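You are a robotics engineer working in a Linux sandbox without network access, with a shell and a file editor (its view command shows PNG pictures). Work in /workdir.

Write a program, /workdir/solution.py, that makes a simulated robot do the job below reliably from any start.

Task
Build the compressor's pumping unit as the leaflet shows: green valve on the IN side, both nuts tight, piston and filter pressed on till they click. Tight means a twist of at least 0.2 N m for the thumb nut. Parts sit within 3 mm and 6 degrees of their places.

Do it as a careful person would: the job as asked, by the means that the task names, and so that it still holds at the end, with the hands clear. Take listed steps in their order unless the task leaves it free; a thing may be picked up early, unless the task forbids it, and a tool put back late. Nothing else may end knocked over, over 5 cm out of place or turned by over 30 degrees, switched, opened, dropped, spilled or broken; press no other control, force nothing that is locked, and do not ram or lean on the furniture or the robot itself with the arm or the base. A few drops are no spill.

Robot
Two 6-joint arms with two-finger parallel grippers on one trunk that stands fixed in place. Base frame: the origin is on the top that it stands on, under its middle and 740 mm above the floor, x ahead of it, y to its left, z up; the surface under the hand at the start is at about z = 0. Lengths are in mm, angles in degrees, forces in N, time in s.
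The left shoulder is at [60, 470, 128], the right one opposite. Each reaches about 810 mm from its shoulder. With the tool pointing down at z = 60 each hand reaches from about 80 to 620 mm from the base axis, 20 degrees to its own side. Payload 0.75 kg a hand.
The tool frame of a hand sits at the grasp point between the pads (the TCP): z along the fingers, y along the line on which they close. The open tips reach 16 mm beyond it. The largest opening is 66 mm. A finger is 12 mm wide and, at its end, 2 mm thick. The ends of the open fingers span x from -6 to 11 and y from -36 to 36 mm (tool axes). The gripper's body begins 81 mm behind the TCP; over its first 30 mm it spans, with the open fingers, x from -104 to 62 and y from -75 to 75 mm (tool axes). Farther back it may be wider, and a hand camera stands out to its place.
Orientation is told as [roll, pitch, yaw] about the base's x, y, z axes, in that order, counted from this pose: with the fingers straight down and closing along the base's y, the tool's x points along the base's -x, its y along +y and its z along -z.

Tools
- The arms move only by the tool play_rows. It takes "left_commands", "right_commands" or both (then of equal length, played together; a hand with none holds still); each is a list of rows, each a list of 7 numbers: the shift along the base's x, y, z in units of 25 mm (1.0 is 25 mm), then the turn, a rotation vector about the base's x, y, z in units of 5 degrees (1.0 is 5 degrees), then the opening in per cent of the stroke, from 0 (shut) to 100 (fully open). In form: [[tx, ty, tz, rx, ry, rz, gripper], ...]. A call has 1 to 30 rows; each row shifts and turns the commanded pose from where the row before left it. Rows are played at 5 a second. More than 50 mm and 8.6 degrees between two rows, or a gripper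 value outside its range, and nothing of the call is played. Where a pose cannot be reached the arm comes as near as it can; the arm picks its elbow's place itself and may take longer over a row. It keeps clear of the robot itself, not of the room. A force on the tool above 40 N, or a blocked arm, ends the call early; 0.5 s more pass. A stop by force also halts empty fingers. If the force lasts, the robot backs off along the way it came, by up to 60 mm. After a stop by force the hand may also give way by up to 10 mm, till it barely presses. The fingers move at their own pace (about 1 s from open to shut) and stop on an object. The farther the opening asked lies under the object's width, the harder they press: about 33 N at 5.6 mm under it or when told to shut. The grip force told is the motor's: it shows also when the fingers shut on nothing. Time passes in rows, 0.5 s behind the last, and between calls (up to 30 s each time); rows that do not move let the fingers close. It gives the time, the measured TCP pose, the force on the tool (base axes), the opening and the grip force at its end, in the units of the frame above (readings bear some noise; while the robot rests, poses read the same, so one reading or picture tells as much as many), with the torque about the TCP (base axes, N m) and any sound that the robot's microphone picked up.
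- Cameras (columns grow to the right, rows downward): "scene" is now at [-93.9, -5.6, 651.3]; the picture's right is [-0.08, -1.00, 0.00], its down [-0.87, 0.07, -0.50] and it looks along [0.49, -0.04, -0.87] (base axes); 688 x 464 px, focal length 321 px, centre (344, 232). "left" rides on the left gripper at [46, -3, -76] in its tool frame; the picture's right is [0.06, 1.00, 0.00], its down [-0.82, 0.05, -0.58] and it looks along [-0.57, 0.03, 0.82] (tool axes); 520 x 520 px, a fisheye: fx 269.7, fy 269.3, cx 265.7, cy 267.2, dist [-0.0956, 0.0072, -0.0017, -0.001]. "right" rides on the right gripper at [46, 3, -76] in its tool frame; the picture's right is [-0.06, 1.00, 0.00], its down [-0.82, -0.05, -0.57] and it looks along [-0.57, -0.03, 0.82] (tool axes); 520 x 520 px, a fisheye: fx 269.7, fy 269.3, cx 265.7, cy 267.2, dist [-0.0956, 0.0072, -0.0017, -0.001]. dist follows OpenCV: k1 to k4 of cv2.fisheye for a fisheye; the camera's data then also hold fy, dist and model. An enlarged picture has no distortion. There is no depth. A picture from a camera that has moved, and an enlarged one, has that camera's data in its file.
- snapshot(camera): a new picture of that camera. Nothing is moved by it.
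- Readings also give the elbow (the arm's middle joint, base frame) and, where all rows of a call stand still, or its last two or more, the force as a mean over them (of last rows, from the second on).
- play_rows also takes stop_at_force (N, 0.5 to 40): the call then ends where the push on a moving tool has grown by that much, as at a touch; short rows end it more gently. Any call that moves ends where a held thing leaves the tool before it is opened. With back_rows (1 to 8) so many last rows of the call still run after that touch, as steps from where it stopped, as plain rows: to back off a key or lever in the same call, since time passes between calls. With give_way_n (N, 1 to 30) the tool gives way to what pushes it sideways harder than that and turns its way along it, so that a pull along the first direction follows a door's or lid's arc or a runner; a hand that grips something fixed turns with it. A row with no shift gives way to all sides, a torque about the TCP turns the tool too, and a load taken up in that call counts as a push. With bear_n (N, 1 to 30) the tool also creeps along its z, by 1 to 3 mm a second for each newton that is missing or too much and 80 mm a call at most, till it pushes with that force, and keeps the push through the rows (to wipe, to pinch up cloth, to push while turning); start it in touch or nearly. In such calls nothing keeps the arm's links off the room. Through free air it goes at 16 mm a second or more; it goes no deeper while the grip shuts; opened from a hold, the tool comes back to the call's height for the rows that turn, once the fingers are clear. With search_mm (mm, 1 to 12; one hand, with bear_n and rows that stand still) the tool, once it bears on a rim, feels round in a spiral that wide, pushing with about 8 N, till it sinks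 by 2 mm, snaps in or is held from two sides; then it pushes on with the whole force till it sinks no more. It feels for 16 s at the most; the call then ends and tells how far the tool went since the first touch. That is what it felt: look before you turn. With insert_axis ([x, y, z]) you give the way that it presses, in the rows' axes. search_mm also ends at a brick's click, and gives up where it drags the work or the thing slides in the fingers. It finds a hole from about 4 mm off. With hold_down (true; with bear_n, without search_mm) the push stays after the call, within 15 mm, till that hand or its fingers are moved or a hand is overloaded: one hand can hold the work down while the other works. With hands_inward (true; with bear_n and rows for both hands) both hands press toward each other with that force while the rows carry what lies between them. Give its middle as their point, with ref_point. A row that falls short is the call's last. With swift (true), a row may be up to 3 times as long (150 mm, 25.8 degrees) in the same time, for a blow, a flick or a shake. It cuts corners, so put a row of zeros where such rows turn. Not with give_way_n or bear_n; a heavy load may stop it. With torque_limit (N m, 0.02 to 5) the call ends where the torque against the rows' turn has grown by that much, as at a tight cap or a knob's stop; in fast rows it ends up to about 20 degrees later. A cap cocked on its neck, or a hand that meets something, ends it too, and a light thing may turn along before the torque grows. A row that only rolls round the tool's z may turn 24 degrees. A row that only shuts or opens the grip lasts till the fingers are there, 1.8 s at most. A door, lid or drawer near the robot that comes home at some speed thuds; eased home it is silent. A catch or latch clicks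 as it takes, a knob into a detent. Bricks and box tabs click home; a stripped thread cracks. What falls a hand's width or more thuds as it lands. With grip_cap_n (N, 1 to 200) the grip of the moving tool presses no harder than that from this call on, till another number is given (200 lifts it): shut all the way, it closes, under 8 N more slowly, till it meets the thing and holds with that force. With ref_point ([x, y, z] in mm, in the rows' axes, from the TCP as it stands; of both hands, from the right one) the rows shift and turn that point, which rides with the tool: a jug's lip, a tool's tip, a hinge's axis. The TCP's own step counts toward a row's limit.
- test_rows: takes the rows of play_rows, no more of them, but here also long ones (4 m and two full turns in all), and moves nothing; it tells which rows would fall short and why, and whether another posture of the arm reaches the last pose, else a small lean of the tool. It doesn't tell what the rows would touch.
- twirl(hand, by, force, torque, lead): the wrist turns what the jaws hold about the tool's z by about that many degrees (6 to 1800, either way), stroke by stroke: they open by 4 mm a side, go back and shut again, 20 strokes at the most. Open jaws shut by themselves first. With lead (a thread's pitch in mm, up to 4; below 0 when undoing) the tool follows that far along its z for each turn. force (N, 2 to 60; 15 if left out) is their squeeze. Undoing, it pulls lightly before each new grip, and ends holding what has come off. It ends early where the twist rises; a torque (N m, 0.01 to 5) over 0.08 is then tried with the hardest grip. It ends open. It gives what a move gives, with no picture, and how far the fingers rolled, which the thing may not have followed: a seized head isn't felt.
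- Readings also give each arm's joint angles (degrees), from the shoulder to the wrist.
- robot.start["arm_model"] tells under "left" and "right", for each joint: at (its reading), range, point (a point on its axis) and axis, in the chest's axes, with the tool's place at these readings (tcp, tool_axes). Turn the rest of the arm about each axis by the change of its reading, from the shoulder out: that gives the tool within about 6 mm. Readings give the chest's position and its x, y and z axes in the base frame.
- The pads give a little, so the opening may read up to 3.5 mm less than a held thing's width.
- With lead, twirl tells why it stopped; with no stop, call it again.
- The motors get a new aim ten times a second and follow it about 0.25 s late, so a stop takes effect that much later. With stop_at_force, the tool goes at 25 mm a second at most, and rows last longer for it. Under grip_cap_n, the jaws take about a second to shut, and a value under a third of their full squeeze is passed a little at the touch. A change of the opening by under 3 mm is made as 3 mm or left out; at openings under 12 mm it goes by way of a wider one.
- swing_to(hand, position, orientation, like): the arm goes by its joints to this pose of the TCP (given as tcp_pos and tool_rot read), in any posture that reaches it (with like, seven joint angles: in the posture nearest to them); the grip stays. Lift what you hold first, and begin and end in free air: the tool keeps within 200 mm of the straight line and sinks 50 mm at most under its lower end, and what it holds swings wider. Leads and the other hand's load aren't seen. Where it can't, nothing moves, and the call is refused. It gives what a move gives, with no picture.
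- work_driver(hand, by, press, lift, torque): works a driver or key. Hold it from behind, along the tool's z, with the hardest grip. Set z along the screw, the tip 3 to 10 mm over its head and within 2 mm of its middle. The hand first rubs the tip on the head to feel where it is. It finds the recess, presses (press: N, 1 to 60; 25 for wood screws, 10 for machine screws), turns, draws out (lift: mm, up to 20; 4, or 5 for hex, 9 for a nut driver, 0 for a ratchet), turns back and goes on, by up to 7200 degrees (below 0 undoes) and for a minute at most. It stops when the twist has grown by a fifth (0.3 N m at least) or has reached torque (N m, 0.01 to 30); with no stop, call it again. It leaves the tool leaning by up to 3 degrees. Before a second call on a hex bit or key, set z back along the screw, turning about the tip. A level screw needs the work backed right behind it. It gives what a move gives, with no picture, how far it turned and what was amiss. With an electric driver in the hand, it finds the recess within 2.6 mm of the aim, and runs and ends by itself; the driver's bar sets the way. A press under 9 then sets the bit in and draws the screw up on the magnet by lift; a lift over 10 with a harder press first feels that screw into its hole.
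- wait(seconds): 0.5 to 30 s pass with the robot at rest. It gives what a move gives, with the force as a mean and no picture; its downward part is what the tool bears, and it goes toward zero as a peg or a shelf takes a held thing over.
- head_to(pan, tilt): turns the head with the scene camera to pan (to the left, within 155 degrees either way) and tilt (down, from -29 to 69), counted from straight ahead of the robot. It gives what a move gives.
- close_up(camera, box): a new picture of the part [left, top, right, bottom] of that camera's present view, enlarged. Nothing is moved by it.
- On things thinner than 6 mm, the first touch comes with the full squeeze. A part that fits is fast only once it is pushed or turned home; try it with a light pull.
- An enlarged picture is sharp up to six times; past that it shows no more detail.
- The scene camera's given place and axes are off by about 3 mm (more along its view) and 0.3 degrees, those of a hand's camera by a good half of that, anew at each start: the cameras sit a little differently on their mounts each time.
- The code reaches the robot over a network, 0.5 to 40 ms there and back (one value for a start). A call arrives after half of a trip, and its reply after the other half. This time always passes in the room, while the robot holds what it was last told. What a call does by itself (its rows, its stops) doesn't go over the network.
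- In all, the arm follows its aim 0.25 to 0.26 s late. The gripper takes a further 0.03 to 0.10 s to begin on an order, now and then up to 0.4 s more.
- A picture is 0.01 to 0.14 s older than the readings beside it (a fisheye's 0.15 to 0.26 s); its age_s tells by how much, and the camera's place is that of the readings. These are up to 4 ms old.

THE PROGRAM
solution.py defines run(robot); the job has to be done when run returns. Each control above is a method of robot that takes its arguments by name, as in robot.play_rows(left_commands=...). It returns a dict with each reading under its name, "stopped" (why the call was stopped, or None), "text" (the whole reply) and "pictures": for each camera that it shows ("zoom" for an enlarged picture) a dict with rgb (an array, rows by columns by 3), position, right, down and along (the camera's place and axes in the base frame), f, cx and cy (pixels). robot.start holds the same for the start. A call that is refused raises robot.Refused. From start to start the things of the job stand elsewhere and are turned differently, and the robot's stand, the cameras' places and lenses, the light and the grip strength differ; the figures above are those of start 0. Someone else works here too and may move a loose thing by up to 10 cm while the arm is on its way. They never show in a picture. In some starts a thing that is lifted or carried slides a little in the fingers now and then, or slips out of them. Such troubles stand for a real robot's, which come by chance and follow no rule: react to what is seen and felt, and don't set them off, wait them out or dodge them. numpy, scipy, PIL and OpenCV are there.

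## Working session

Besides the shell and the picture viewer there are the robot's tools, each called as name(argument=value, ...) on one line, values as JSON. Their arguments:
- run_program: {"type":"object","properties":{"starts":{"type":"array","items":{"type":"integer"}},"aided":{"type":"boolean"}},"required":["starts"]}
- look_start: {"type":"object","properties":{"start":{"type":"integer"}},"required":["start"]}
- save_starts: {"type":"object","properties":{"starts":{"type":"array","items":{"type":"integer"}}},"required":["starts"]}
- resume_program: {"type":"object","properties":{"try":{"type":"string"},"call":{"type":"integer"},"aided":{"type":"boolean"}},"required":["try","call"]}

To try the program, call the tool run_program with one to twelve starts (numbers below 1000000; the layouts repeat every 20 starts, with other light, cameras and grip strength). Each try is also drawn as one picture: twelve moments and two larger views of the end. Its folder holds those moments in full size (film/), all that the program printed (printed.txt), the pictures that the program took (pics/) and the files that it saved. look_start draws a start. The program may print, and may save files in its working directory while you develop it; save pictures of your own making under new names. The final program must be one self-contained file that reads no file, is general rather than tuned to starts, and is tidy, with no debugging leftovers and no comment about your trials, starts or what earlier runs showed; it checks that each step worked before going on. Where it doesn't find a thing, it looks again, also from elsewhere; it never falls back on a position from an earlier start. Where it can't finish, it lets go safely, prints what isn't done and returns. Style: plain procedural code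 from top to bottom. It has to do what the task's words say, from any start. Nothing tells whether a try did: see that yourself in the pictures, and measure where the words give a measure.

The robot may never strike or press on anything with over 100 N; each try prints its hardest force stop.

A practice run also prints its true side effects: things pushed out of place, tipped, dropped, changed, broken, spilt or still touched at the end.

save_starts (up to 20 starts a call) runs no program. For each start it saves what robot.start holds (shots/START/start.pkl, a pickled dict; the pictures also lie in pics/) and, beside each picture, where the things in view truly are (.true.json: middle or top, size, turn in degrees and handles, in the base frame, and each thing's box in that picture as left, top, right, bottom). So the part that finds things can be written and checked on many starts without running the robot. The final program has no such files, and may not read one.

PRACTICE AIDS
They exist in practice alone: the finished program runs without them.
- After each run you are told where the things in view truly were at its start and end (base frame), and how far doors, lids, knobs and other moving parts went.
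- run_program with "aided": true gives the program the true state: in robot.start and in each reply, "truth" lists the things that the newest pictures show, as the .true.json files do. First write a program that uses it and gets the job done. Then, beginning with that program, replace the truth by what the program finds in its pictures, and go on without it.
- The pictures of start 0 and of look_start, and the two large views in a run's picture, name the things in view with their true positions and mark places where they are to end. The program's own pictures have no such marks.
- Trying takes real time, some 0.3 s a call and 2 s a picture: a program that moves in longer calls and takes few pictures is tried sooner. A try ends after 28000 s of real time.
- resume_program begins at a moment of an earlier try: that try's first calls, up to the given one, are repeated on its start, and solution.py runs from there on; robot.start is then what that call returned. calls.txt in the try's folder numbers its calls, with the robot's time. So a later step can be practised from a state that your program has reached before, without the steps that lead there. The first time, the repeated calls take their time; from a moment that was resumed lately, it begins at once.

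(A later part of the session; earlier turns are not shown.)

```bash
cd /workdir; cat dev/src/10_geometry.py dev/src/20_arm.py dev/src/30_cameras.py
```

```text
import re
from contextlib import suppress
from functools import cache
from types import SimpleNamespace

import cv2
import numpy as np
from scipy.ndimage import gaussian_filter1d
from scipy.optimize import least_squares
from scipy.spatial import ConvexHull
from scipy.spatial.transform import Rotation

# ---------------------------------------------------------------- poses and kinematics
# Lengths are in mm, angles in degrees; a pose is a 4 x 4 matrix.

SIDE = {"left": 1.0, "right": -1.0}
DOWN = np.diag([-1.0, 1.0, -1.0])
UP = np.array([0.0, 0.0, 1.0])
ELBOW_OFFSET, LINK, WRIST_TO_TCP = 59.55, 300.0, 199.7
JOINT_1_END = 75.9
inv = np.linalg.inv
norm = np.linalg.norm


def rot(vector):
    return cv2.Rodrigues(np.radians(np.asarray(vector, float)))[0]


def rotvec(matrix):
    return np.degrees(Rotation.from_matrix(matrix).as_rotvec())


def pose(position=(0, 0, 0), matrix=np.eye(3)):
    T = np.eye(4)
    T[:3, :3], T[:3, 3] = matrix, position
    return T


def screw(six):
    """The pose of a shift and a rotation vector."""
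    return pose(six[:3], rot(six[3:]))


def shifted(T, by):
    return pose(T[:3, 3] + by, T[:3, :3])


def apply(T, points):
    return np.asarray(points, float) @ T[:3, :3].T + T[:3, 3]


def unit(v):
    return v / (norm(v, axis=-1, keepdims=True) + 1e-12)


def angle_between(a, b):
    return np.degrees(np.arctan2(norm(np.cross(a, b)), np.dot(a, b)))


def shoulder(hand):
    return np.array([60.0, 470.0 * SIDE[hand], 128.0])


def forward(hand, q):
    """The tool's pose at six joint angles."""
    s = SIDE[hand]
    R = rot([0, 0, -s * q[0]]) @ rot([0, q[1], 0])
    p = shoulder(hand) + R @ [ELBOW_OFFSET, 0, LINK]
    R = R @ rot([0, q[2], 0])
    p = p + R @ [0, 0, LINK]
    R = R @ rot([0, 0, -s * q[3]]) @ rot([0, q[4], 0]) @ rot([0, 0, -s * q[5]])
    return pose(p + R @ [0, 0, WRIST_TO_TCP], R)


def inverse(hand, T):
    """The elbow-up joint angles for a tool pose; out of reach, those of the stretched arm."""
    s = SIDE[hand]
    wrist = T[:3, 3] - WRIST_TO_TCP * T[:3, 2] - shoulder(hand)
    upper, d = np.hypot(ELBOW_OFFSET, LINK), norm(wrist)
    azimuth = np.degrees(np.arctan2(wrist[1], wrist[0]))
    slope = np.degrees(np.arctan2(np.hypot(*wrist[:2]), wrist[2]))
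    a = np.degrees(np.arccos(np.clip((upper ** 2 + d * d - LINK ** 2) / (2 * upper * d), -1, 1)))
    b = np.degrees(np.arccos(np.clip((LINK ** 2 + d * d - upper ** 2) / (2 * LINK * d), -1, 1)))
    q2 = slope - a - np.degrees(np.arctan2(ELBOW_OFFSET, LINK))
    M = (rot([0, 0, azimuth]) @ rot([0, slope + b, 0])).T @ T[:3, :3]
    q4, q5, q6 = np.degrees([np.arctan2(M[1, 2], M[0, 2]), np.arccos(np.clip(M[2, 2], -1, 1)),
                             np.arctan2(M[2, 1], -M[2, 0])])
    return np.array([-s * azimuth, q2, slope + b - q2, -s * q4, q5, -s * q6])


def tool_pose(position, yaw, lean=0.0):
    """Fingers down, turned by yaw, their tips leaning away from the camera's side by lean."""
    return pose(position, rot([0, 0, yaw]) @ rot([0, -lean, 0]) @ DOWN)


# ---------------------------------------------------------------- arms
# The readings come from the motors. w.error[hand] holds what makes them true: six joint
# offsets, the pose of the arm's foot, and the pose of the camera on its mount.

STROKE = 66.0


class Setback(Exception):
    """A step did not go as planned."""


def call(w, name, **arguments):
    """Calls the robot, keeps the newest readings and counts the clicks."""
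    try:
        reply = getattr(w.robot, name)(**arguments)
    except w.robot.Refused as refusal:
        raise Setback(str(refusal)) from refusal
    if "left_tcp_pos" in reply:
        w.now = reply
    w.clicks += bool(re.search("snap|click", str(reply.get("heard"))))
    return reply


def read_pose(w, hand):
    turn = Rotation.from_euler("xyz", w.now[hand + "_tool_rot"], degrees=True).as_matrix()
    return pose(w.now[hand + "_tcp_pos"], turn @ DOWN)


def read_joints(w, hand):
    return np.delete(np.array(w.now[hand + "_joint angles"], float), 2)


def correction(hand, q, error):
    """What carries a pose that was read at the joint angles q into the true one."""
    return screw(error[6:12]) @ forward(hand, q + error[:6]) @ inv(forward(hand, q))


def true_pose(w, hand):
    return correction(hand, read_joints(w, hand), w.error[hand]) @ read_pose(w, hand)


def joints_for(w, hand, T):
    """The joint readings at which the tool truly has the pose T."""
    return inverse(hand, inv(screw(w.error[hand][6:12])) @ T) - w.error[hand][:6]


def reading_for(w, hand, T):
    """The pose that is read where the tool truly has the pose T, or is as near to it as the first joint turns."""
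    q = joints_for(w, hand, T)
    return forward(hand, [min(q[0], JOINT_1_END), *q[1:]])


def wrist_of(hand, T):
    return T[:3, 3] - WRIST_TO_TCP * T[:3, 2] - shoulder(hand)


def route(hand, start, goal, step=30.0, turn=7.5):
    """Poses from start to goal, the wrist on an arc round the shoulder, each within a step and a turn of the last."""
    qa, qb = inverse(hand, start), inverse(hand, goal)
    polar = np.array([[np.hypot(x, y), np.arctan2(y, x), T[2, 3]]
                      for T in (start, goal) for x, y, _ in [wrist_of(hand, T)]])

    def at(t):
        r, azimuth, z = polar[0] + t * (polar[1] - polar[0])
        R = forward(hand, qa + t * (qb - qa))[:3, :3]
        x, y, _ = shoulder(hand) + [r * np.cos(azimuth), r * np.sin(azimuth), 0] + WRIST_TO_TCP * R[:, 2]
        return pose([x, y, z], R)

    probe = [at(t) for t in np.linspace(0, 1, 9)]
    rate = max(max(norm(B[:3, 3] - A[:3, 3]) / step, norm(rotvec(B[:3, :3] @ A[:3, :3].T)) / turn)
               for A, B in zip(probe, probe[1:]))
    rows = max(1, int(np.ceil(8 * rate - 0.01)))
    return [at(k / rows) for k in range(1, rows)] + [goal]


def rows_of(w, hand, path):
    """The rows that step from each pose of a path to the next."""
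    return [[*map(float, np.r_[(B[:3, 3] - A[:3, 3]) / 25, rotvec(B[:3, :3] @ A[:3, :3].T) / 5]),
             100.0 * w.opening[hand] / STROKE] for A, B in zip(path, path[1:])]


def play(w, hand, rows, **options):
    """Plays any number of rows, halving those that are too long. Returns the last reply."""
    longest = 3 if options.get("swift") else 1
    halves = [int(max(norm(row[:3]) / 1.95, norm(row[3:6]) / 1.7) / longest) + 1 for row in rows]
    rows = [[value / n for value in row[:6]] + row[6:] for row, n in zip(rows, halves) for _ in range(n)]
    for first in range(0, len(rows), 30):
        reply = call(w, "play_rows", **{hand + "_commands": rows[first:first + 30]}, **options)
        if reply["stopped"]:
            w.turning[hand] *= "the force on the tool" not in reply["stopped"]
            break
    return reply


def stand_still(w, hand, rows, **options):
    return play(w, hand, rows_of(w, hand, [np.eye(4)] * (rows + 1)), **options)


def friction_lag(hand, q):
    """How far each moving joint trails its command."""
    return np.array([0.15, 0.06 + norm(wrist_of(hand, forward(hand, q))[:2]) / 645, 0.42, 0.12, 0.22, 0.17])


def move(w, hand, *goals, step=30.0, rest=1, **options):
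    """Moves the tool through true poses. Each joint's command leads by its lag, the way that it turns."""
    poses = [read_pose(w, hand)]
    for goal in goals:
        poses += route(hand, poses[-1], reading_for(w, hand, goal), step,
                       25.0 if options.get("swift") else 7.5)
    path, before = [], inverse(hand, poses[0])
    for T in poses:
        q = inverse(hand, T)
        w.turning[hand], before = np.clip(w.turning[hand] + (q - before) / 0.08, -1, 1), q
        path.append(forward(hand, q + w.turning[hand] * friction_lag(hand, q)) @ inv(forward(hand, q)) @ T)
    return play(w, hand, rows_of(w, hand, path + path[-1:] * rest), **options)


def nudge(w, hand, shift, **options):
    """Shifts the command, whatever the tool leans on."""
    return move(w, hand, shifted(true_pose(w, hand), shift), **options)


def set_opening(w, hand, width, **options):
    w.opening[hand] = float(np.clip(width, 0, STROKE))
    return stand_still(w, hand, 1, **options)


# ---------------------------------------------------------------- cameras

MAP_CORNER, MAP_SIZE = np.array([-130, -620]), (740, 1240)


def view_of(w, camera, picture):
    """A picture with its camera's true pose."""
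    u, _, v = np.linalg.svd(np.column_stack([picture[k] for k in ("right", "down", "along")]))
    given = pose(picture["position"], u @ v)
    view = SimpleNamespace(rgb=picture["rgb"], given=given, pose=given, dist=picture.get("dist"),
                           focal=np.array([picture["f"], picture.get("fy", picture["f"])]),
                           centre=np.array([picture["cx"], picture["cy"]]) - 0.5, hand=None)
    if camera in SIDE:
        view.hand, view.joints, view.opening = camera, read_joints(w, camera), w.now[camera + "_opening"]
        w.camera_on_tool.setdefault(camera, inv(read_pose(w, camera)) @ given)
        view.read_tool = given @ inv(w.camera_on_tool[camera])
        set_true_pose(w, view)
    else:
        view.pose = tweaked(given, w.error["scene"])
    return view


def set_true_pose(w, view):
    error = w.error[view.hand]
    fix = correction(view.hand, view.joints, error)
    view.pose, view.tool = fix @ view.given @ screw(error[12:]), fix @ view.read_tool


def project(view, points):
    p = (np.asarray(points, float) - view.pose[:3, 3]) @ view.pose[:3, :3]
    if view.dist is None:
        return view.centre + view.focal * p[..., :2] / np.maximum(p[..., 2:], 1e-3)
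    r = norm(p[..., :2], axis=-1, keepdims=True) + 1e-9
    theta = np.arctan2(r, p[..., 2:])
    bent = theta * np.polyval([*view.dist[::-1], 1], np.minimum(theta, 1.3) ** 2)
    return view.centre + view.focal * p[..., :2] * bent / r


def in_picture(view, pixels, margin=2):
    height, width = view.rgb.shape[:2]
    inside = np.all((pixels >= margin) & (pixels <= np.array([width, height]) - 1 - margin), axis=-1)
    if view.dist is not None:
        inside &= norm(pixels - view.centre, axis=-1) < 252 - margin
    return inside


def snapshot(w, camera):
    w.wide[camera] = view_of(w, camera, call(w, "snapshot", camera=camera)["pictures"][camera])
    return w.wide[camera]


def wide_view(w, camera):
    """The camera's whole view as it stands now, without a new picture."""
    view = SimpleNamespace(**vars(w.wide[camera]))
    if camera in SIDE:
        view.pose = true_pose(w, camera) @ w.camera_on_tool[camera] @ screw(w.error[camera][12:])
    return view


def close_up(w, camera, points, margin=0.0):
    """An enlarged picture that takes in these points and a margin of pixels round them."""
    view = wide_view(w, camera)
    pixels, size = project(view, points), np.array(view.rgb.shape[1::-1])
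    if camera in SIDE:
        offset = pixels - view.centre
        pixels = view.centre + unit(offset) * np.minimum(norm(offset, axis=1, keepdims=True), 200)
    low = np.clip(pixels.min(0) - margin, 0, size - 20)
    high = np.clip(pixels.max(0) + margin, low + 20, size)
    reply = call(w, "close_up", camera=camera, box=[int(v) for v in (*low, *high)])
    return view_of(w, camera, reply["pictures"]["zoom"])


def flatten(views):
    """Lays pictures from one place onto the bench, all as bright as the first; a pixel is a mm, rows run along x."""
    x, y = np.meshgrid(*(MAP_CORNER[k] + np.arange(MAP_SIZE[k]) for k in (0, 1)), indexing="ij")
    grid = np.dstack([x, y, 0 * x])
    rgb, seen = np.zeros((*MAP_SIZE, 3), np.float32), np.zeros(MAP_SIZE, bool)
    for view in views:
        pixels = project(view, grid).astype(np.float32)
        inside, image = in_picture(view, pixels), cv2.remap(view.rgb, pixels, None, cv2.INTER_LINEAR)
        gain = np.median((rgb[inside & seen] + 1) / (image[inside & seen] + 1.0), axis=0) if seen.any() else 1
        rgb[inside] = gain * image[inside]
        seen |= inside
    eye = views[0].pose[:3, 3]
    if views[0].hand:
        seen &= np.hypot(x - eye[0], y - eye[1]) < 1.3 * eye[2]
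    return SimpleNamespace(rgb=rgb, seen=seen, eye=eye)


def bench_tiles(w):
    """The head camera's whole view and enlarged tiles that cover the bench."""
    view = snapshot(w, "scene")
    outline = project(view, [[x, y, 0] for x in (-90, 570) for y in (-540, 540)])
    size = np.array(view.rgb.shape[1::-1])
    low, high = np.maximum(outline.min(0), 0), np.minimum(outline.max(0), size)
    tile = (high - low) / [3, 2]
    tiles = [view]
    for cell in np.ndindex(3, 2):
        box = [*np.maximum(low + tile * cell - 3, 0), *np.minimum(low + tile * cell + tile + 3, size)]
        reply = call(w, "close_up", camera="scene", box=[int(v) for v in box])
        tiles.append(view_of(w, "scene", reply["pictures"]["zoom"]))
    return tiles


# ---------------------------------------------------------------- calibration on the wood's grain

ERROR_SPREAD = np.array([2, 0.7, 0.7, 3, 2, 3] + [4, 4, 4, 0.4, 0.4, 0.5] + [1.5, 1.5, 3, 0.2, 0.2, 0.2])


def blur(image, sigma):
    return cv2.GaussianBlur(image, (0, 0), sigma)


def tones(rgb):
    """Log brightness, redness against blue, and greenness against both."""
    r, g, b = np.moveaxis(np.log(rgb.astype(np.float32) + 4), -1, 0)
    return np.dstack([(r + g + b) / 3, r - b, g - (r + b) / 2])


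def wood_tone(tone, seen):
    light = seen & (tone[..., 0] > np.median(tone[seen, 0]) - 0.5)
    return np.median(tone[light], axis=0)


def grain(flat):
    """The fine pattern of the bare wood in a flattened picture, and where that wood is."""
    tone = tones(flat.rgb)
    off = blur(tone, 1.5) - wood_tone(tone, flat.seen)
    wood = flat.seen & (off[..., 0] > -0.8) & (abs(off[..., 1]) < 0.2) & (abs(off[..., 2]) < 0.08)
    wood = cv2.erode(wood.astype(np.uint8), np.ones((7, 7))).astype(np.float32)
    fine, coarse = (blur(tone[..., 0] * wood, s) / (blur(wood, s) + 1e-3) for s in (1.5, 6))
    return np.clip(fine - coarse, -0.08, 0.08) * wood, wood


def grain_matches(w, view, reach):
    """Pairs of bench points: where a patch seems to lie in the view, and where it lies on the map."""
    (pattern, wood), (known, known_wood) = grain(flatten([view])), w.grain
    half, pairs = 28, []
    for i in range(half + reach, MAP_SIZE[0] - half - reach, 20):
        for j in range(half + reach, MAP_SIZE[1] - half - reach, 20):
            patch = np.s_[i - half:i + half + 1, j - half:j + half + 1]
            if wood[patch].mean() < 0.6 or known_wood[patch].mean() < 0.6:
                continue
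            area = known[i - half - reach:i + half + reach + 1, j - half - reach:j + half + reach + 1]
            score = cv2.matchTemplate(area, pattern[patch], cv2.TM_CCOEFF_NORMED)
            a, b = np.unravel_index(score.argmax(), score.shape)
            if score[a, b] > 0.4 and 0 < min(a, b) and max(a, b) < 2 * reach:
                shift = [a + peak_offset(*score[a - 1:a + 2, b]), b + peak_offset(*score[a, b - 1:b + 2])]
                pairs.append([[i, j], np.add([i, j], shift) - reach])
    return np.array(pairs, float).reshape(-1, 2, 2) + MAP_CORNER


def peak_offset(before, at, after):
    return 0.5 * (before - after) / np.minimum(before - 2 * at + after, -1e-9)


def bench_points(eye, points, tweak):
    """Where the rays from an eye to points on the bench land after a tweak of its pose."""
    rays, origin = (points - eye) @ rot(tweak[3:]).T, eye + tweak[:3]
    return (origin - rays * origin[2] / rays[:, 2:])[:, :2]


def tweaked(T, tweak):
    return pose(T[:3, 3] + tweak[:3], rot(tweak[3:]) @ T[:3, :3])


def locate_camera(w, view, reaches):
    """A sighting: a hand camera's pose by the grain, and how it hangs on the head camera's. Or None."""
    moved = SimpleNamespace(**vars(view))
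    for reach in reaches:
        pairs = grain_matches(w, moved, reach)
        if len(pairs) < 15:
            return None
        eye, points = moved.pose[:3, 3], np.column_stack([pairs[:, 0], np.zeros(len(pairs))])

        def misses(tweak):
            return ((bench_points(eye, points, tweak) - pairs[:, 1]) * [1, 0.5]).ravel()

        fit = least_squares(misses, np.zeros(6), loss="soft_l1")
        fit = least_squares(misses, fit.x, loss="cauchy", f_scale=1.0 if reach > 10 else 0.3)
        moved.pose = tweaked(moved.pose, fit.x)
    if np.median(abs(fit.fun)) > 0.4:
        return None
    own, head = (np.column_stack([(bench_points(e, points, 0.01 * k) - points[:, :2]).ravel() for k in np.eye(6)])
                 for e in (eye, w.wide["scene"].pose[:3, 3]))
    return SimpleNamespace(view=view, found=moved.pose, by_head=np.linalg.lstsq(own, head)[0])


def error_misses(w, hand, error, head_tweak=np.zeros(6), newest=1.0):
    """How badly a set of errors explains an arm's sightings, in standard deviations."""
    out = [error / ERROR_SPREAD]
    for sighting in w.sightings[hand]:
        T = correction(hand, sighting.view.joints, error) @ sighting.view.given @ screw(error[12:])
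        miss = np.r_[T[:3, 3] - sighting.found[:3, 3], rotvec(T[:3, :3] @ sighting.found[:3, :3].T)]
        weight = newest if sighting is w.sightings[hand][-1] else 1.0
        out.append(weight * (miss - sighting.by_head @ head_tweak) / np.repeat([0.35, 0.08], 3))
    if hand in w.mount:
        out.append((error[12:15] - w.mount[hand]) / 0.02)
    return np.concatenate(out)


def sight(w, hand):
    """Takes a wide picture, improves the arm's calibration by it, and returns it."""
    view = snapshot(w, hand)
    sighting = locate_camera(w, view, (36, 6, 3) if len(w.sightings[hand]) < 4 else (8, 3))
    if sighting:
        w.sightings[hand].append(sighting)
        w.error[hand] = least_squares(lambda error: error_misses(w, hand, error, newest=2.0), w.error[hand],
                                      loss="soft_l1", f_scale=3, max_nfev=8).x
        set_true_pose(w, view)
    return view


def fit_head_camera(w, tiles):
    """Fits the head camera's own error together with both arms', and redraws the map."""
    def misses(x):
        return np.r_[error_misses(w, "left", x[:18], x[36:]), error_misses(w, "right", x[18:36], x[36:]),
                     x[36:] / np.repeat([3.0, 0.3], 3)]

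    x = least_squares(misses, np.r_[w.error["left"], w.error["right"], np.zeros(6)], loss="soft_l1",
                      f_scale=3, max_nfev=10).x
    w.error.update(left=x[:18], right=x[18:36], scene=x[36:])
    for sighting in w.sightings["left"] + w.sightings["right"]:
        sighting.found = tweaked(sighting.found, sighting.by_head @ x[36:])
    for tile in tiles:
        tile.pose = tweaked(tile.given, x[36:])
    w.grain = grain(flatten(tiles))
```

```bash
cd /workdir; cat dev/src/40_shapes.py dev/src/50_edges.py dev/src/55_calibrate.py dev/src/57_finding.py
```

```text
# ---------------------------------------------------------------- shapes
# A part's frame stands at the middle of its foot, z up, x along its length. A shape has convex
# lumps (as corners and as planes), rims (edges that show in pictures) and round walls.

STUD_X, STUD_TOP, DECK, ROD_TOP, POCKET_X = 34.0, 162.0, 66.0, 86.6, 11.5
BLOCK, PITCH, NUT_TRAVEL = (35.0, 17.0), 1.0, 6.5
TIGHT, SEATED, WRIST_FRICTION = 0.2, 0.12, 0.04  # N m


def contour(radius, z, x=0.0, straight=(0.0, 0.0), corners=48):
    """A closed polygon: a circle, or a rectangle with round corners."""
    a = (np.arange(corners + 1) + 0.5) * 2 * np.pi / corners
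    ring = np.column_stack([np.cos(a), np.sin(a)])
    return np.column_stack([radius * ring + np.sign(ring) * straight + [x, 0], np.full(len(a), z)])


def trace(polygon, count=None):
    """Evenly spaced points along a polygon, each followed by its direction."""
    along = np.r_[0, np.cumsum(norm(np.diff(polygon, axis=0), axis=1))]
    count = count or int(np.clip(along[-1] / 1.5, 16, 90))
    marks = (np.arange(count) + 0.5) / count * along[-1]
    before, at, after = (np.column_stack([np.interp(marks + d, along, c) for c in np.transpose(polygon)])
                         for d in (-0.3, 0, 0.3))
    return np.hstack([at, unit(after - before)])


def rim(radius, z, x=0.0, straight=(0.0, 0.0)):
    return trace(contour(radius, z, x, straight))


def pair(radius, z, x=STUD_X):
    return np.vstack([rim(radius, z, -x), rim(radius, z, x)])


def prism(radius, low, high, x=0.0, straight=(0.0, 0.0)):
    return np.vstack([contour(radius, z, x, straight, 20) for z in (low, high)])


def box(xs, ys, zs):
    return np.array([[x, y, z] for z in zs for x in xs for y in ys], float)


def hull(corners):
    """The planes of a convex lump, as rows of outward normal and offset."""
    return np.unique(ConvexHull(corners).equations.round(5), axis=0)


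def shape(height, width, grip, lumps, rims, walls=(), length=None):
    """grip is the height at which the fingers take the part."""
    return SimpleNamespace(height=height, width=width, length=length or width, round=length is None, grip=grip,
                           lumps=lumps, solids=[hull(lump) for lump in lumps], rims=np.vstack(rims), walls=walls)


def cylinder(radius, height, grip, rims):
    return shape(height, 2 * radius, grip, [prism(radius, 0, height)], rims + [rim(radius, 0.8)],
                 [(radius, 1, height - 1.5, 0)])


def block(height, grip, rims, lumps=(), walls=()):
    return shape(height, 52.0, grip, [prism(9, 0, height, straight=BLOCK), *lumps],
                 rims + [rim(9, 0.6, straight=BLOCK)], walls, length=88.0)


VALVE = cylinder(8, 20, 14, [rim(2, 20), rim(5.5, 20), rim(7, 20), rim(8, 19)])
SHAPES = {
    "crankcase": shape(DECK, 100.0, 0,
                       [prism(9, 0, 7, straight=(64, 41)), prism(16, 0, DECK, straight=(42, 20)),
                        prism(5, 50, ROD_TOP), prism(3, 50, STUD_TOP, -STUD_X), prism(3, 50, STUD_TOP, STUD_X),
                        box((-15, 15), (30, 70), (18, 50))],
                       [rim(15.7, DECK, straight=(42, 20)), rim(19.4, DECK), rim(3.2, ROD_TOP), pair(2.0, STUD_TOP),
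                        rim(9, 6.6, straight=(64, 41))],
                       [(5, DECK, ROD_TOP - 3, 0), (3, DECK, STUD_TOP - 2, -STUD_X), (3, DECK, STUD_TOP - 2, STUD_X)],
                       length=146.0),
    "piston": cylinder(15.65, 28, 16, [rim(14.1, 28)] + [rim(15.65, z) for z in (26.5, 23.3, 21.85, 19.3, 17.85)]),
    "liner": cylinder(19, 50, 36, [rim(16, 48.8), rim(17.1, 50), rim(18, 50), rim(19, 49)]),
    "finned cylinder": block(46, 30, [rim(8.5, 46, straight=BLOCK), rim(20.8, 46), rim(19.5, 44.7), pair(5.1, 46),
                                      pair(3.6, 44.5)]),
    "valve plate": block(10, 5, [rim(8.4, 10, straight=BLOCK), pair(9.2, 10, POCKET_X), pair(4.6, 10)]),
    "green valve": VALVE,
    "red valve": VALVE,
    "head": block(24, 12, [rim(7, 24, straight=BLOCK), rim(9, 22, straight=BLOCK), pair(4.7, 24), pair(3.6, 23),
                           rim(3.4, 36), rim(4.8, 36), rim(6, 24.1)], [prism(6, 20, 36)], [(6, 24, 34, 0)]),
    "spacer": cylinder(8, 8, 4, [rim(4.55, 8), rim(7.4, 8), rim(8, 7.4)]),
    "nut": cylinder(13, 13, 6, [rim(3.3, 12), rim(4.4, 13), rim(12.4, 13), rim(13, 12.4)]),
    "filter": shape(44, 30.0, 26, [prism(15, 0, 41), prism(13, 36, 44)],
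                    [rim(7.7, 0), rim(15, 0.8), rim(15, 14), rim(15.5, 36), rim(13.1, 44)],
                    [(15, 1, 14, 0), (14.8, 14, 36, 0), (15.5, 36, 41, 0)]),
}

# A finger's cross-sections in the tool's frame: z, x from and to, and y from and to beyond the opening.
FINGER = [(16.0, -1.8, 8.1, 0.0, 2.15), (-38.0, -21.2, 21.1, 5.4, 19.4), (-54.0, -26.0, 30.0, 6.0, 27.0),
          (-81.0, -26.0, 31.0, 4.0, 27.0)]
PALM = [box((-28, 34), (-75, 75), (-80, -112)), box((-108, -28), (-24, 24), (-95, -140)),
        box((34, 62), (-14, 14), (-81, -111)), box((38, 54), (-14, 14), (-70, -81)),
        box((-36, 36), (-36, 36), (-112, -240))]


def finger_corners(section, opening, side):
    z, *span = section
    return box(span[:2], side * (opening / 2 + np.array(span[2:])), [z])


def finger_lumps(opening):
    return [np.vstack([finger_corners(a, opening, side), finger_corners(b, opening, side)])
            for side in (-1, 1) for a, b in zip(FINGER, FINGER[1:])]


def placed_solids(solids, T):
    return [planes @ inv(T) for planes in solids]


def hidden(points, eye, solids, grow):
    """Which points the solids, grown by so much, hide from the eye."""
    out = np.zeros(len(points), bool)
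    for planes in solids:
        here = points @ planes[:, :3].T + planes[:, 3] - grow
        there = planes[:, :3] @ eye + planes[:, 3] - grow
        t = here / (here - there + 1e-12)
        enter = np.where(here > 0, np.where(there > 0, 2.0, t), 0.0).max(1)
        leave = np.where((here <= 0) & (there > 0), t, 1.0).min(1)
        out |= (leave - enter) * norm(eye - points, axis=1) > (3.0 if grow < 0 else 0.0)
    return out


# ---------------------------------------------------------------- fitting shapes to a picture's edges


def visible_edges(view, things, blockers=()):
    """Points and directions of the edges of (shape, pose) pairs that the view shows."""
    eye, edges, solids = view.pose[:3, 3], [], []
    for part, T in things:
        lines, local_eye = [part.rims], apply(inv(T), eye)
        for radius, low, high, x in part.walls:
            dx, dy = local_eye[:2] - [x, 0]
            spread = np.arccos(min(1.0, radius / np.hypot(dx, dy)))
            for a in np.arctan2(dy, dx) + np.array([-spread, spread]) if spread > 0.8 else []:
                ends = np.array([[x + radius * np.cos(a), radius * np.sin(a), z] for z in (low, high)])
                lines.append(trace(ends, int(np.clip((high - low) / 3, 3, 25))))
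        lines = np.vstack(lines)
        edges.append(np.hstack([apply(T, lines[:, :3]), lines[:, 3:] @ T[:3, :3].T]))
        solids += placed_solids(part.solids, T)
    edges = np.vstack(edges)
    fingers = [hull(apply(view.tool, lump)) for lump in finger_lumps(view.opening)] if view.hand else []
    points = edges[:, :3]
    clear = ~hidden(points, eye, solids, -0.4) & ~hidden(points, eye, [*blockers, *fingers], 1.0)
    return edges[clear & in_picture(view, project(view, points), 6)]


def edge_profiles(view, edges, frame, reach):
    """Edge strength across each edge, by half pixels, and how a screw in the frame moves the edge."""
    if not hasattr(view, "smooth"):
        image = view.rgb.astype(np.float32)
        view.smooth, view.level = blur(image, 0.9), blur(image.mean(2), 3) + 15
    points = edges[:, :3]
    pixels = project(view, points)
    along = unit(project(view, points + 0.1 * edges[:, 3:]) - pixels)
    across = along[:, ::-1] * [1, -1]
    slope = np.column_stack([
        ((project(view, apply(frame @ screw(0.05 * k) @ inv(frame), points)) - pixels) * across).sum(1) / 0.05
        for k in np.eye(6)])
    offsets = np.arange(-2 * reach - 1, 2 * reach + 2) / 2
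    grid = (pixels[:, None] + offsets[:, None] * across[:, None]).astype(np.float32)
    colour = np.mean([cv2.remap(view.smooth, grid + np.float32(d * along[:, None]), None, cv2.INTER_LINEAR,
                                borderMode=cv2.BORDER_REPLICATE) for d in (-1.5, 0, 1.5)], axis=0)
    level = cv2.remap(view.level, grid, None, cv2.INTER_LINEAR, borderMode=cv2.BORDER_REPLICATE)
    return norm(colour[:, 2:] - colour[:, :-2], axis=2) / level[:, 1:-1], slope


def edge_peaks(strength):
    """The strength, from 0 to 1, of the local peaks in each profile, and where they lie in pixels."""
    before, at, after = strength[:, :-2], strength[:, 1:-1], strength[:, 2:]
    peak = np.where((at > before) & (at >= after), np.clip((at - 0.025) / 0.1, 0, 1) ** 0.5, 0)
    middle = at.shape[1] // 2
    return peak, (np.arange(at.shape[1]) - middle + np.clip(peak_offset(before, at, after), -1, 1)) / 2


def fit_edges(view, edges, frame, spread):
    """Moves the edges by a screw in the frame, of about this spread, till they lie on the picture's.

    Returns the motion and the share of the edges that the picture confirms."""
    if len(edges) < 20:
        return np.eye(4), 0.0
    spread, x = np.asarray(spread, float) + 1e-6, np.zeros(6)
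    scale = np.median(norm(project(view, edges[:, :3] + view.pose[:3, 0]) - project(view, edges[:, :3]), axis=1))
    rows, random = np.arange(len(edges)), np.random.default_rng(0)

    def measure(reach):
        T = frame @ screw(x) @ inv(frame)
        moved = np.hstack([apply(T, edges[:, :3]), edges[:, 3:] @ T[:3, :3].T])
        strength, slope = edge_profiles(view, moved, frame, reach)
        return *edge_peaks(strength), slope

    widest = np.percentile(norm(measure(2)[2] * spread, axis=1), 90)
    for share, softness in ((1.3, 0.3), (0.5, 0.22), (0.2, 0.15)):
        peak, _, slope = measure(int(np.clip(3 * share * widest, 6, 90)))
        sigma = 2 * max(softness * scale, 0.12 * share * widest, 0.8)
        field = np.minimum(gaussian_filter1d(peak, sigma, mode="constant") * sigma * 2.5, 1.0)
        trials = np.vstack([np.zeros(6), random.normal(size=(2500, 6)) * spread * share])
        index = np.rint(2 * trials @ slope.T).astype(int) + field.shape[1] // 2
        score = field[rows, np.clip(index, 0, field.shape[1] - 1)].mean(1)
        x = x + trials[np.argmax(score - 0.004 * (((x + trials) / spread) ** 2).sum(1))]
    for gate in np.maximum(np.array([0.5, 0.35, 0.25, 0.2, 0.2]) * scale, [2.0, 1.5, 1.2, 1.0, 1.0]):
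        peak, where, slope = measure(int(3 * gate) + 2)
        pull = peak * np.exp(-0.5 * (where / gate) ** 2)
        best = pull.argmax(1)
        weight, miss = pull[rows, best], where[rows, best]
        normal = slope.T * weight / (2 * gate) ** 2
        x = x + np.linalg.solve(normal @ slope + np.diag(spread ** -2), normal @ miss - x / spread ** 2)
    return frame @ screw(x) @ inv(frame), float(np.mean(weight > 0.25))


def refit(view, kind, T, frame, spread, blockers=()):
    """Fits a part to a view from near its supposed pose, then from farther off. Returns the edges' share and the pose."""
    fits = []
    for widening in (1, 3):
        found = T
        for scale in (widening, 0.35):
            edges = visible_edges(view, [(SHAPES[kind], found)], blockers)
            motion, share = fit_edges(view, edges, frame, scale * np.array(spread))
            found = motion @ found
        fits.append((share - 0.02 * widening, found))
        if share > 0.85:
            break
    share, found = max(fits, key=lambda fit: fit[0])
    keep(view, visible_edges(view, [(SHAPES[kind], found)], blockers)); log('  fit', kind, (found - T)[:3, 3], rotvec(found[:3, :3] @ T[:3, :3].T), [round(f[0], 2) for f in fits], len(edges))  #D
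    return share, found


# ---------------------------------------------------------------- calibration

TOUR = [((280, 330, 200), 0, 0), ((290, 150, 230), -90, 20), ((170, 210, 200), -150, 0),
        ((230, 70, 230), -60, -10), ((250, 290, 130), 20, 0)]


def park_pose(hand):
    return tool_pose([260, 470 * SIDE[hand], 290], 0)


def measure_mount(w, hand):
    """Finds the camera's place on the hand from the outline of the open fingers."""
    edges = []
    for side in (-1, 1):
        tip, root = (finger_corners(section, w.now[hand + "_opening"], side) for section in FINGER[:2])
        upper = tip + 0.55 * (root - tip)
        edges += [trace([upper[3], tip[3]], 25), trace([tip[2], tip[0]], 14), trace([tip[0], upper[0]], 25)]
    edges = np.vstack(edges)
    view = close_up(w, hand, apply(true_pose(w, hand), edges[edges[:, 2] > 2, :3]), 8)
    view.pose = inv(view.tool) @ view.pose
    motion, share = fit_edges(view, edges[in_picture(view, project(view, edges[:, :3]), 6)], np.eye(4),
                              [2, 2, 3, 0, 0, 0])
    if share > 0.85:
        w.mount[hand] = w.error[hand][12:15] - motion[:3, 3] @ view.pose[:3, :3]


def calibrate(w):
    """Maps the bench, then has each hand look at it from several postures. Returns the map's tiles."""
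    for hand in SIDE:
        move(w, hand, park_pose(hand))
    call(w, "head_to", pan=0, tilt=62)
    tiles = bench_tiles(w)
    w.grain = grain(flatten(tiles))
    for hand, s in SIDE.items():
        for (x, y, z), yaw, lean in TOUR:
            move(w, hand, *(tool_pose([x, s * y, h], s * yaw, lean) for h in (max(z, 210), z)), rest=2)
            sight(w, hand)
            if hand not in w.mount and len(w.sightings[hand]) >= 3:
                measure_mount(w, hand)
        move(w, hand, shifted(true_pose(w, hand), 100 * UP), park_pose(hand))
    fit_head_camera(w, tiles)
    return tiles


def new_world(robot):
    w = SimpleNamespace(robot=robot, now=robot.start, opening={hand: STROKE for hand in SIDE},
                        error={"left": np.zeros(18), "right": np.zeros(18), "scene": np.zeros(6)},
                        turning={hand: np.zeros(6) for hand in SIDE},
                        sightings={hand: [] for hand in SIDE}, mount={}, camera_on_tool={}, wide={},
                        grain=None, parts=[], crankcase=None, inlet_side=0, easel=[], clutter=np.zeros(MAP_SIZE, bool),
                        refuted=[], setbacks=[], clicks=0)
    for camera, picture in robot.start["pictures"].items():
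        w.wide[camera] = view_of(w, camera, picture)
    return w


# ---------------------------------------------------------------- finding things by colour and outline

COATS = {"crankcase": [("blue", lump) for lump in SHAPES["crankcase"].lumps[:2]],
         "piston": [("grey", prism(15.65, 0, 26)), ("white", prism(15, 26, 28))],
         "head": [("grey", prism(9, 0, 22, straight=BLOCK)), ("white", prism(8, 22, 24, straight=BLOCK))],
         "filter": [("black", prism(15, 0, 14)), ("gold", prism(15, 14, 36)), ("black", prism(15, 36, 43))],
         **{kind: [(colour, SHAPES[kind].lumps[0])] for kind, colour in (
             ("liner", "grey"), ("finned cylinder", "black"), ("valve plate", "gold"), ("spacer", "black"),
             ("nut", "gold"))},
         **{colour + " valve": [(colour, prism(8, 0, 19.5)), ("white", prism(5.2, 19.5, 20))]
            for colour in ("green", "red")}}


def colours(flat):
    """How surely, from 0 to 1, each pixel of a flattened picture has each colour, judged against the wood near it."""
    tone = blur(tones(flat.rgb), 0.7)
    ground = usual = wood_tone(tone, flat.seen)
    for tolerance in ([1.2, 0.22, 0.08], [0.5, 0.1, 0.05]):
        wood = (flat.seen & np.all(abs(tone - ground) < tolerance, axis=2)).astype(np.float32)[..., None]
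        sums = cv2.resize(np.dstack([tone * wood, wood]), None, fx=0.1, fy=0.1, interpolation=cv2.INTER_AREA)
        sums = cv2.resize(blur(sums, 3.5) + 0.01 * blur(sums, 15), MAP_SIZE[::-1]) + 1e-4 * np.r_[usual, 1]
        ground = sums[..., :3] / sums[..., 3:]
    light, red, green = np.moveaxis(tone - ground, -1, 0)

    def ramp(value, low, high):
        return (np.clip((value - low) / (high - low), 0, 1) * flat.seen).astype(np.float32)

    plain = ramp(abs(green), 0.3, 0.2) * ramp(red, -0.8, -0.65)
    black = ramp(light + red, -0.4, -0.8) * ramp(red, 0.4, 0.2) * plain
    return {"black": black, "grey": np.maximum(black, ramp(red, -0.04, -0.13) * plain),
            "white": ramp(red, -0.08, -0.18) * ramp(light, -0.6, -0.35) * plain,
            "gold": ramp(red, 0.25, 0.45) * ramp(green, 0.03, 0.1),
            "blue": ramp(red, -0.55, -0.75) * ramp(green, 0.3, 0.2),
            "green": ramp(green, 0.12, 0.3) * ramp(red, 0.5, 0.25),
            "red": ramp(green, -0.1, -0.25) * ramp(red, 0.2, 0.5)}


def disc(radius):
    return cv2.getStructuringElement(cv2.MORPH_ELLIPSE, (2 * int(radius) + 1,) * 2)


def cast(eye, lump):
    """The corners of a lump as the eye sees them against the bench."""
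    return bench_points(eye, np.minimum(lump, [np.inf, np.inf, eye[2] - 15]), np.zeros(6))


def fill(image, points, value):
    cv2.fillConvexPoly(image, cv2.convexHull(np.rint(16 * points[:, ::-1]).astype(np.int32)), value, shift=4)


def blank(paints, eye, lumps, margin):
    """Wipes out what these lumps cover."""
    covered = np.zeros(MAP_SIZE, np.uint8)
    for lump in lumps:
        fill(covered, cast(eye, lump) - MAP_CORNER, 1)
    covered = cv2.dilate(covered, disc(margin)) > 0
    for paint in paints.values():
        paint[covered] = 0


def blobs(paints, least):
    """The pixels of each patch that has any of these colours and at least this area."""
    mask = cv2.morphologyEx((np.max(paints, axis=0) > 0.5).astype(np.uint8), cv2.MORPH_CLOSE, disc(1))
    count, labels, stats, _ = cv2.connectedComponentsWithStats(cv2.morphologyEx(mask, cv2.MORPH_OPEN, disc(2)))
    return [np.argwhere(labels[top:top + height, left:left + width] == k) + [top, left]
            for k, (left, top, width, height, area) in enumerate(stats) if k and area >= least]


def resting(kind, x, y, heading, tip=0):
    """A part's pose on the bench with its middle over x, y: standing, or tipped about its y axis."""
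    form, R = SHAPES[kind], rot([0, 0, heading]) @ rot([0, tip, 0])
    lowest = (np.vstack(form.lumps) @ R[2]).min()
    return pose([x, y, -lowest] - R[:, 2] * [form.height / 2, form.height / 2, 0], R)


def lumps_at(kind, T):
    return [apply(T, lump) for lump in SHAPES[kind].lumps]


def middle_of(kind, T):
    return apply(T, [0, 0, SHAPES[kind].height / 2])


def overlap(paints, eye, kind, T, reach):
    """Slides a part's picture over the colours, up to reach. Returns the best overlap and the pose there."""
    coats = sorted(((colour, apply(T, lump)) for colour, lump in COATS[kind]),
                   key=lambda coat: -norm(coat[1].mean(0) - eye))
    outlines = [cast(eye, lump) - MAP_CORNER for _, lump in coats]
    low = np.floor(np.vstack(outlines).min(0)).astype(int) - 7
    size = np.ceil(np.vstack(outlines).max(0)).astype(int) + 8 - low
    drawn = np.zeros(size, np.uint8)
    for k, points in enumerate(outlines):
        fill(drawn, points - low, k + 1)
    cells = np.ix_(*(np.clip(np.arange(-reach, size[k] + reach) + low[k], 0, MAP_SIZE[k] - 1) for k in (0, 1)))
    near = [paints[colour][cells] for colour, _ in coats]
    halo = (cv2.dilate(drawn, disc(6)) > 0) & (drawn == 0)
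    hits = sum(cv2.matchTemplate(paint, np.float32(drawn == k + 1), cv2.TM_CCORR) for k, paint in enumerate(near))
    score = hits / (np.sum(drawn > 0) + 2 * cv2.matchTemplate(np.max(near, axis=0), np.float32(halo), cv2.TM_CCORR))
    shift = np.array(np.unravel_index(score.argmax(), score.shape)) - reach
    return score.max(), shifted(T, np.r_[shift * (1 - middle_of(kind, T)[2] / eye[2]), 0])


def match(paints, eye, kind, blob, tip, headings):
    """The best overlap of a standing or tipped part with a patch, and the pose that gives it."""
    form = SHAPES[kind]
    x, y = eye[:2] + (blob.mean(0) + MAP_CORNER - eye[:2]) * (1 - form.height / 2 / eye[2])
    reach = int(np.clip((np.ptp(blob, axis=0).max() - form.width) / 2, 6, 50))
    _, T = max((overlap(paints, eye, kind, resting(kind, x, y, heading, tip), reach) for heading in headings),
               key=lambda tried: tried[0])
    middle = pose(middle_of(kind, T))
    return max((overlap(paints, eye, kind, middle @ screw([0, 0, 0, 0, 0, by]) @ inv(middle) @ T, 3)
                for by in (range(-9, 10, 3) if len(headings) > 1 else [0])), key=lambda tried: tried[0])


def edge_fit(views, kind, T, blockers=()):
    """Fits a part on the bench to the edges in the view that shows it best. Returns its pose and their share."""
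    form, corners = SHAPES[kind], np.vstack(lumps_at(kind, T))
    view = max(views, key=lambda view: in_picture(view, project(view, corners), 6).mean() * view.focal[0] ** 0.4)
    turns = not (form.round and abs(T[2, 2]) > 0.9)
    for spread in ([4, 4, 0.5, 0, 0, 4 * turns], [1, 1, 0.5, 0, 0, turns]):
        edges = visible_edges(view, [(form, T)], blockers)
        motion, share = fit_edges(view, edges, pose(middle_of(kind, T)), spread)
        T = motion @ T
    return T, share


def guesses(views, paints, kind, least):
    """Poses in which a part fits both the colours and the edges, each with how well it does."""
    eye, area = views[0].pose[:3, 3], SHAPES[kind].width * SHAPES[kind].length
    lying = [(90, range(first, first + 90, 15)) for first in range(0, 360, 90)]
    ways = [(0, [0]), *lying] if SHAPES[kind].round else [(0, range(0, 180, 15))]
    for blob in blobs([paints[colour] for colour, _ in COATS[kind]], 0.35 * area):
        for tip, headings in ways if len(blob) < 5 * area + 8000 else ():
            score, T = match(paints, eye, kind, blob, tip, headings)
            if score > least:
                T, share = edge_fit(views, kind, T)
                yield SimpleNamespace(kind=kind, pose=T, place="bench", score=score, share=share,
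                                      merit=score + share - 0.1 * (tip and kind != "filter"))


def identify(views, paints, wanted, refuted=()):
    """Finds parts of the wanted kinds, the surest first, and wipes them out of the colours.

    A guess counts for less where a closer look has refuted the like."""
    eye, wanted, found = views[0].pose[:3, 3], list(wanted), []
    for least in (1.55, 1.35):
        candidates = [guess for kind in set(wanted) for guess in guesses(views, paints, kind, 0.5)]
        for guess in candidates:
            guess.merit -= 0.2 * sum(kind == guess.kind and norm((T - guess.pose)[:3, 2:] * [20, 1]) < 10
                                     for kind, T in refuted)
        for part in sorted(candidates, key=lambda guess: -guess.merit):
            unclaimed = overlap(paints, eye, part.kind, part.pose, 3)[0] > part.score - 0.12
            if part.kind in wanted and unclaimed and part.share > 0.7 and part.merit > least:
                wanted.remove(part.kind)
                found.append(part)
                blank(paints, eye, lumps_at(part.kind, part.pose), 2)
    return found


def easel_lumps(paints):
    """The leaning leaflet as steps, from its lower edge: the longest straight front of white on the far side."""
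    white = cv2.morphologyEx(np.uint8(paints["white"] > 0.5), cv2.MORPH_CLOSE, disc(4))
    fronts = np.argwhere(white[1:] > white[:-1])
    x, y = (fronts[fronts[:, 0] > MAP_SIZE[0] / 2] + MAP_CORNER).T
    lines = [(np.convolve(np.bincount(np.int32(x - slope * y), minlength=9), np.ones(3), "same"), slope)
             for slope in np.linspace(-0.3, 0.3, 121)]
    votes, slope = max(lines, key=lambda line: line[0].max())
    if votes.max() < 150:
        return []
    on_line = y[abs(x - slope * y - votes.argmax() - 0.5) < 2.5]
    middle = np.argmax(np.convolve(np.bincount(on_line - MAP_CORNER[1], minlength=MAP_SIZE[1]), np.ones(415), "same"))
    middle += MAP_CORNER[1]
    T = pose([votes.argmax() + slope * middle, middle, 0], rot([0, 0, -np.degrees(np.arctan(slope))]))
    return [apply(T, box((z / 2 - 9, 200), (-218, 218), (0, z + 10))) for z in range(0, 270, 10)]


def robot_lumps():
    """The arms' feet and the mast, which leans back."""
    foot = [prism(108, 0, 22), prism(68, 0, 150), box((-200, 0), (-68, 68), (0, 75))]
    return [lump + shoulder(hand) * [1, 1, 0] for hand in SIDE for lump in foot] + [
        prism(50, 0, 45), prism(38, 0, 105), prism(22, 0, 200, -12), prism(22, 0, 300, -42), prism(22, 0, 450, -75)]
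```

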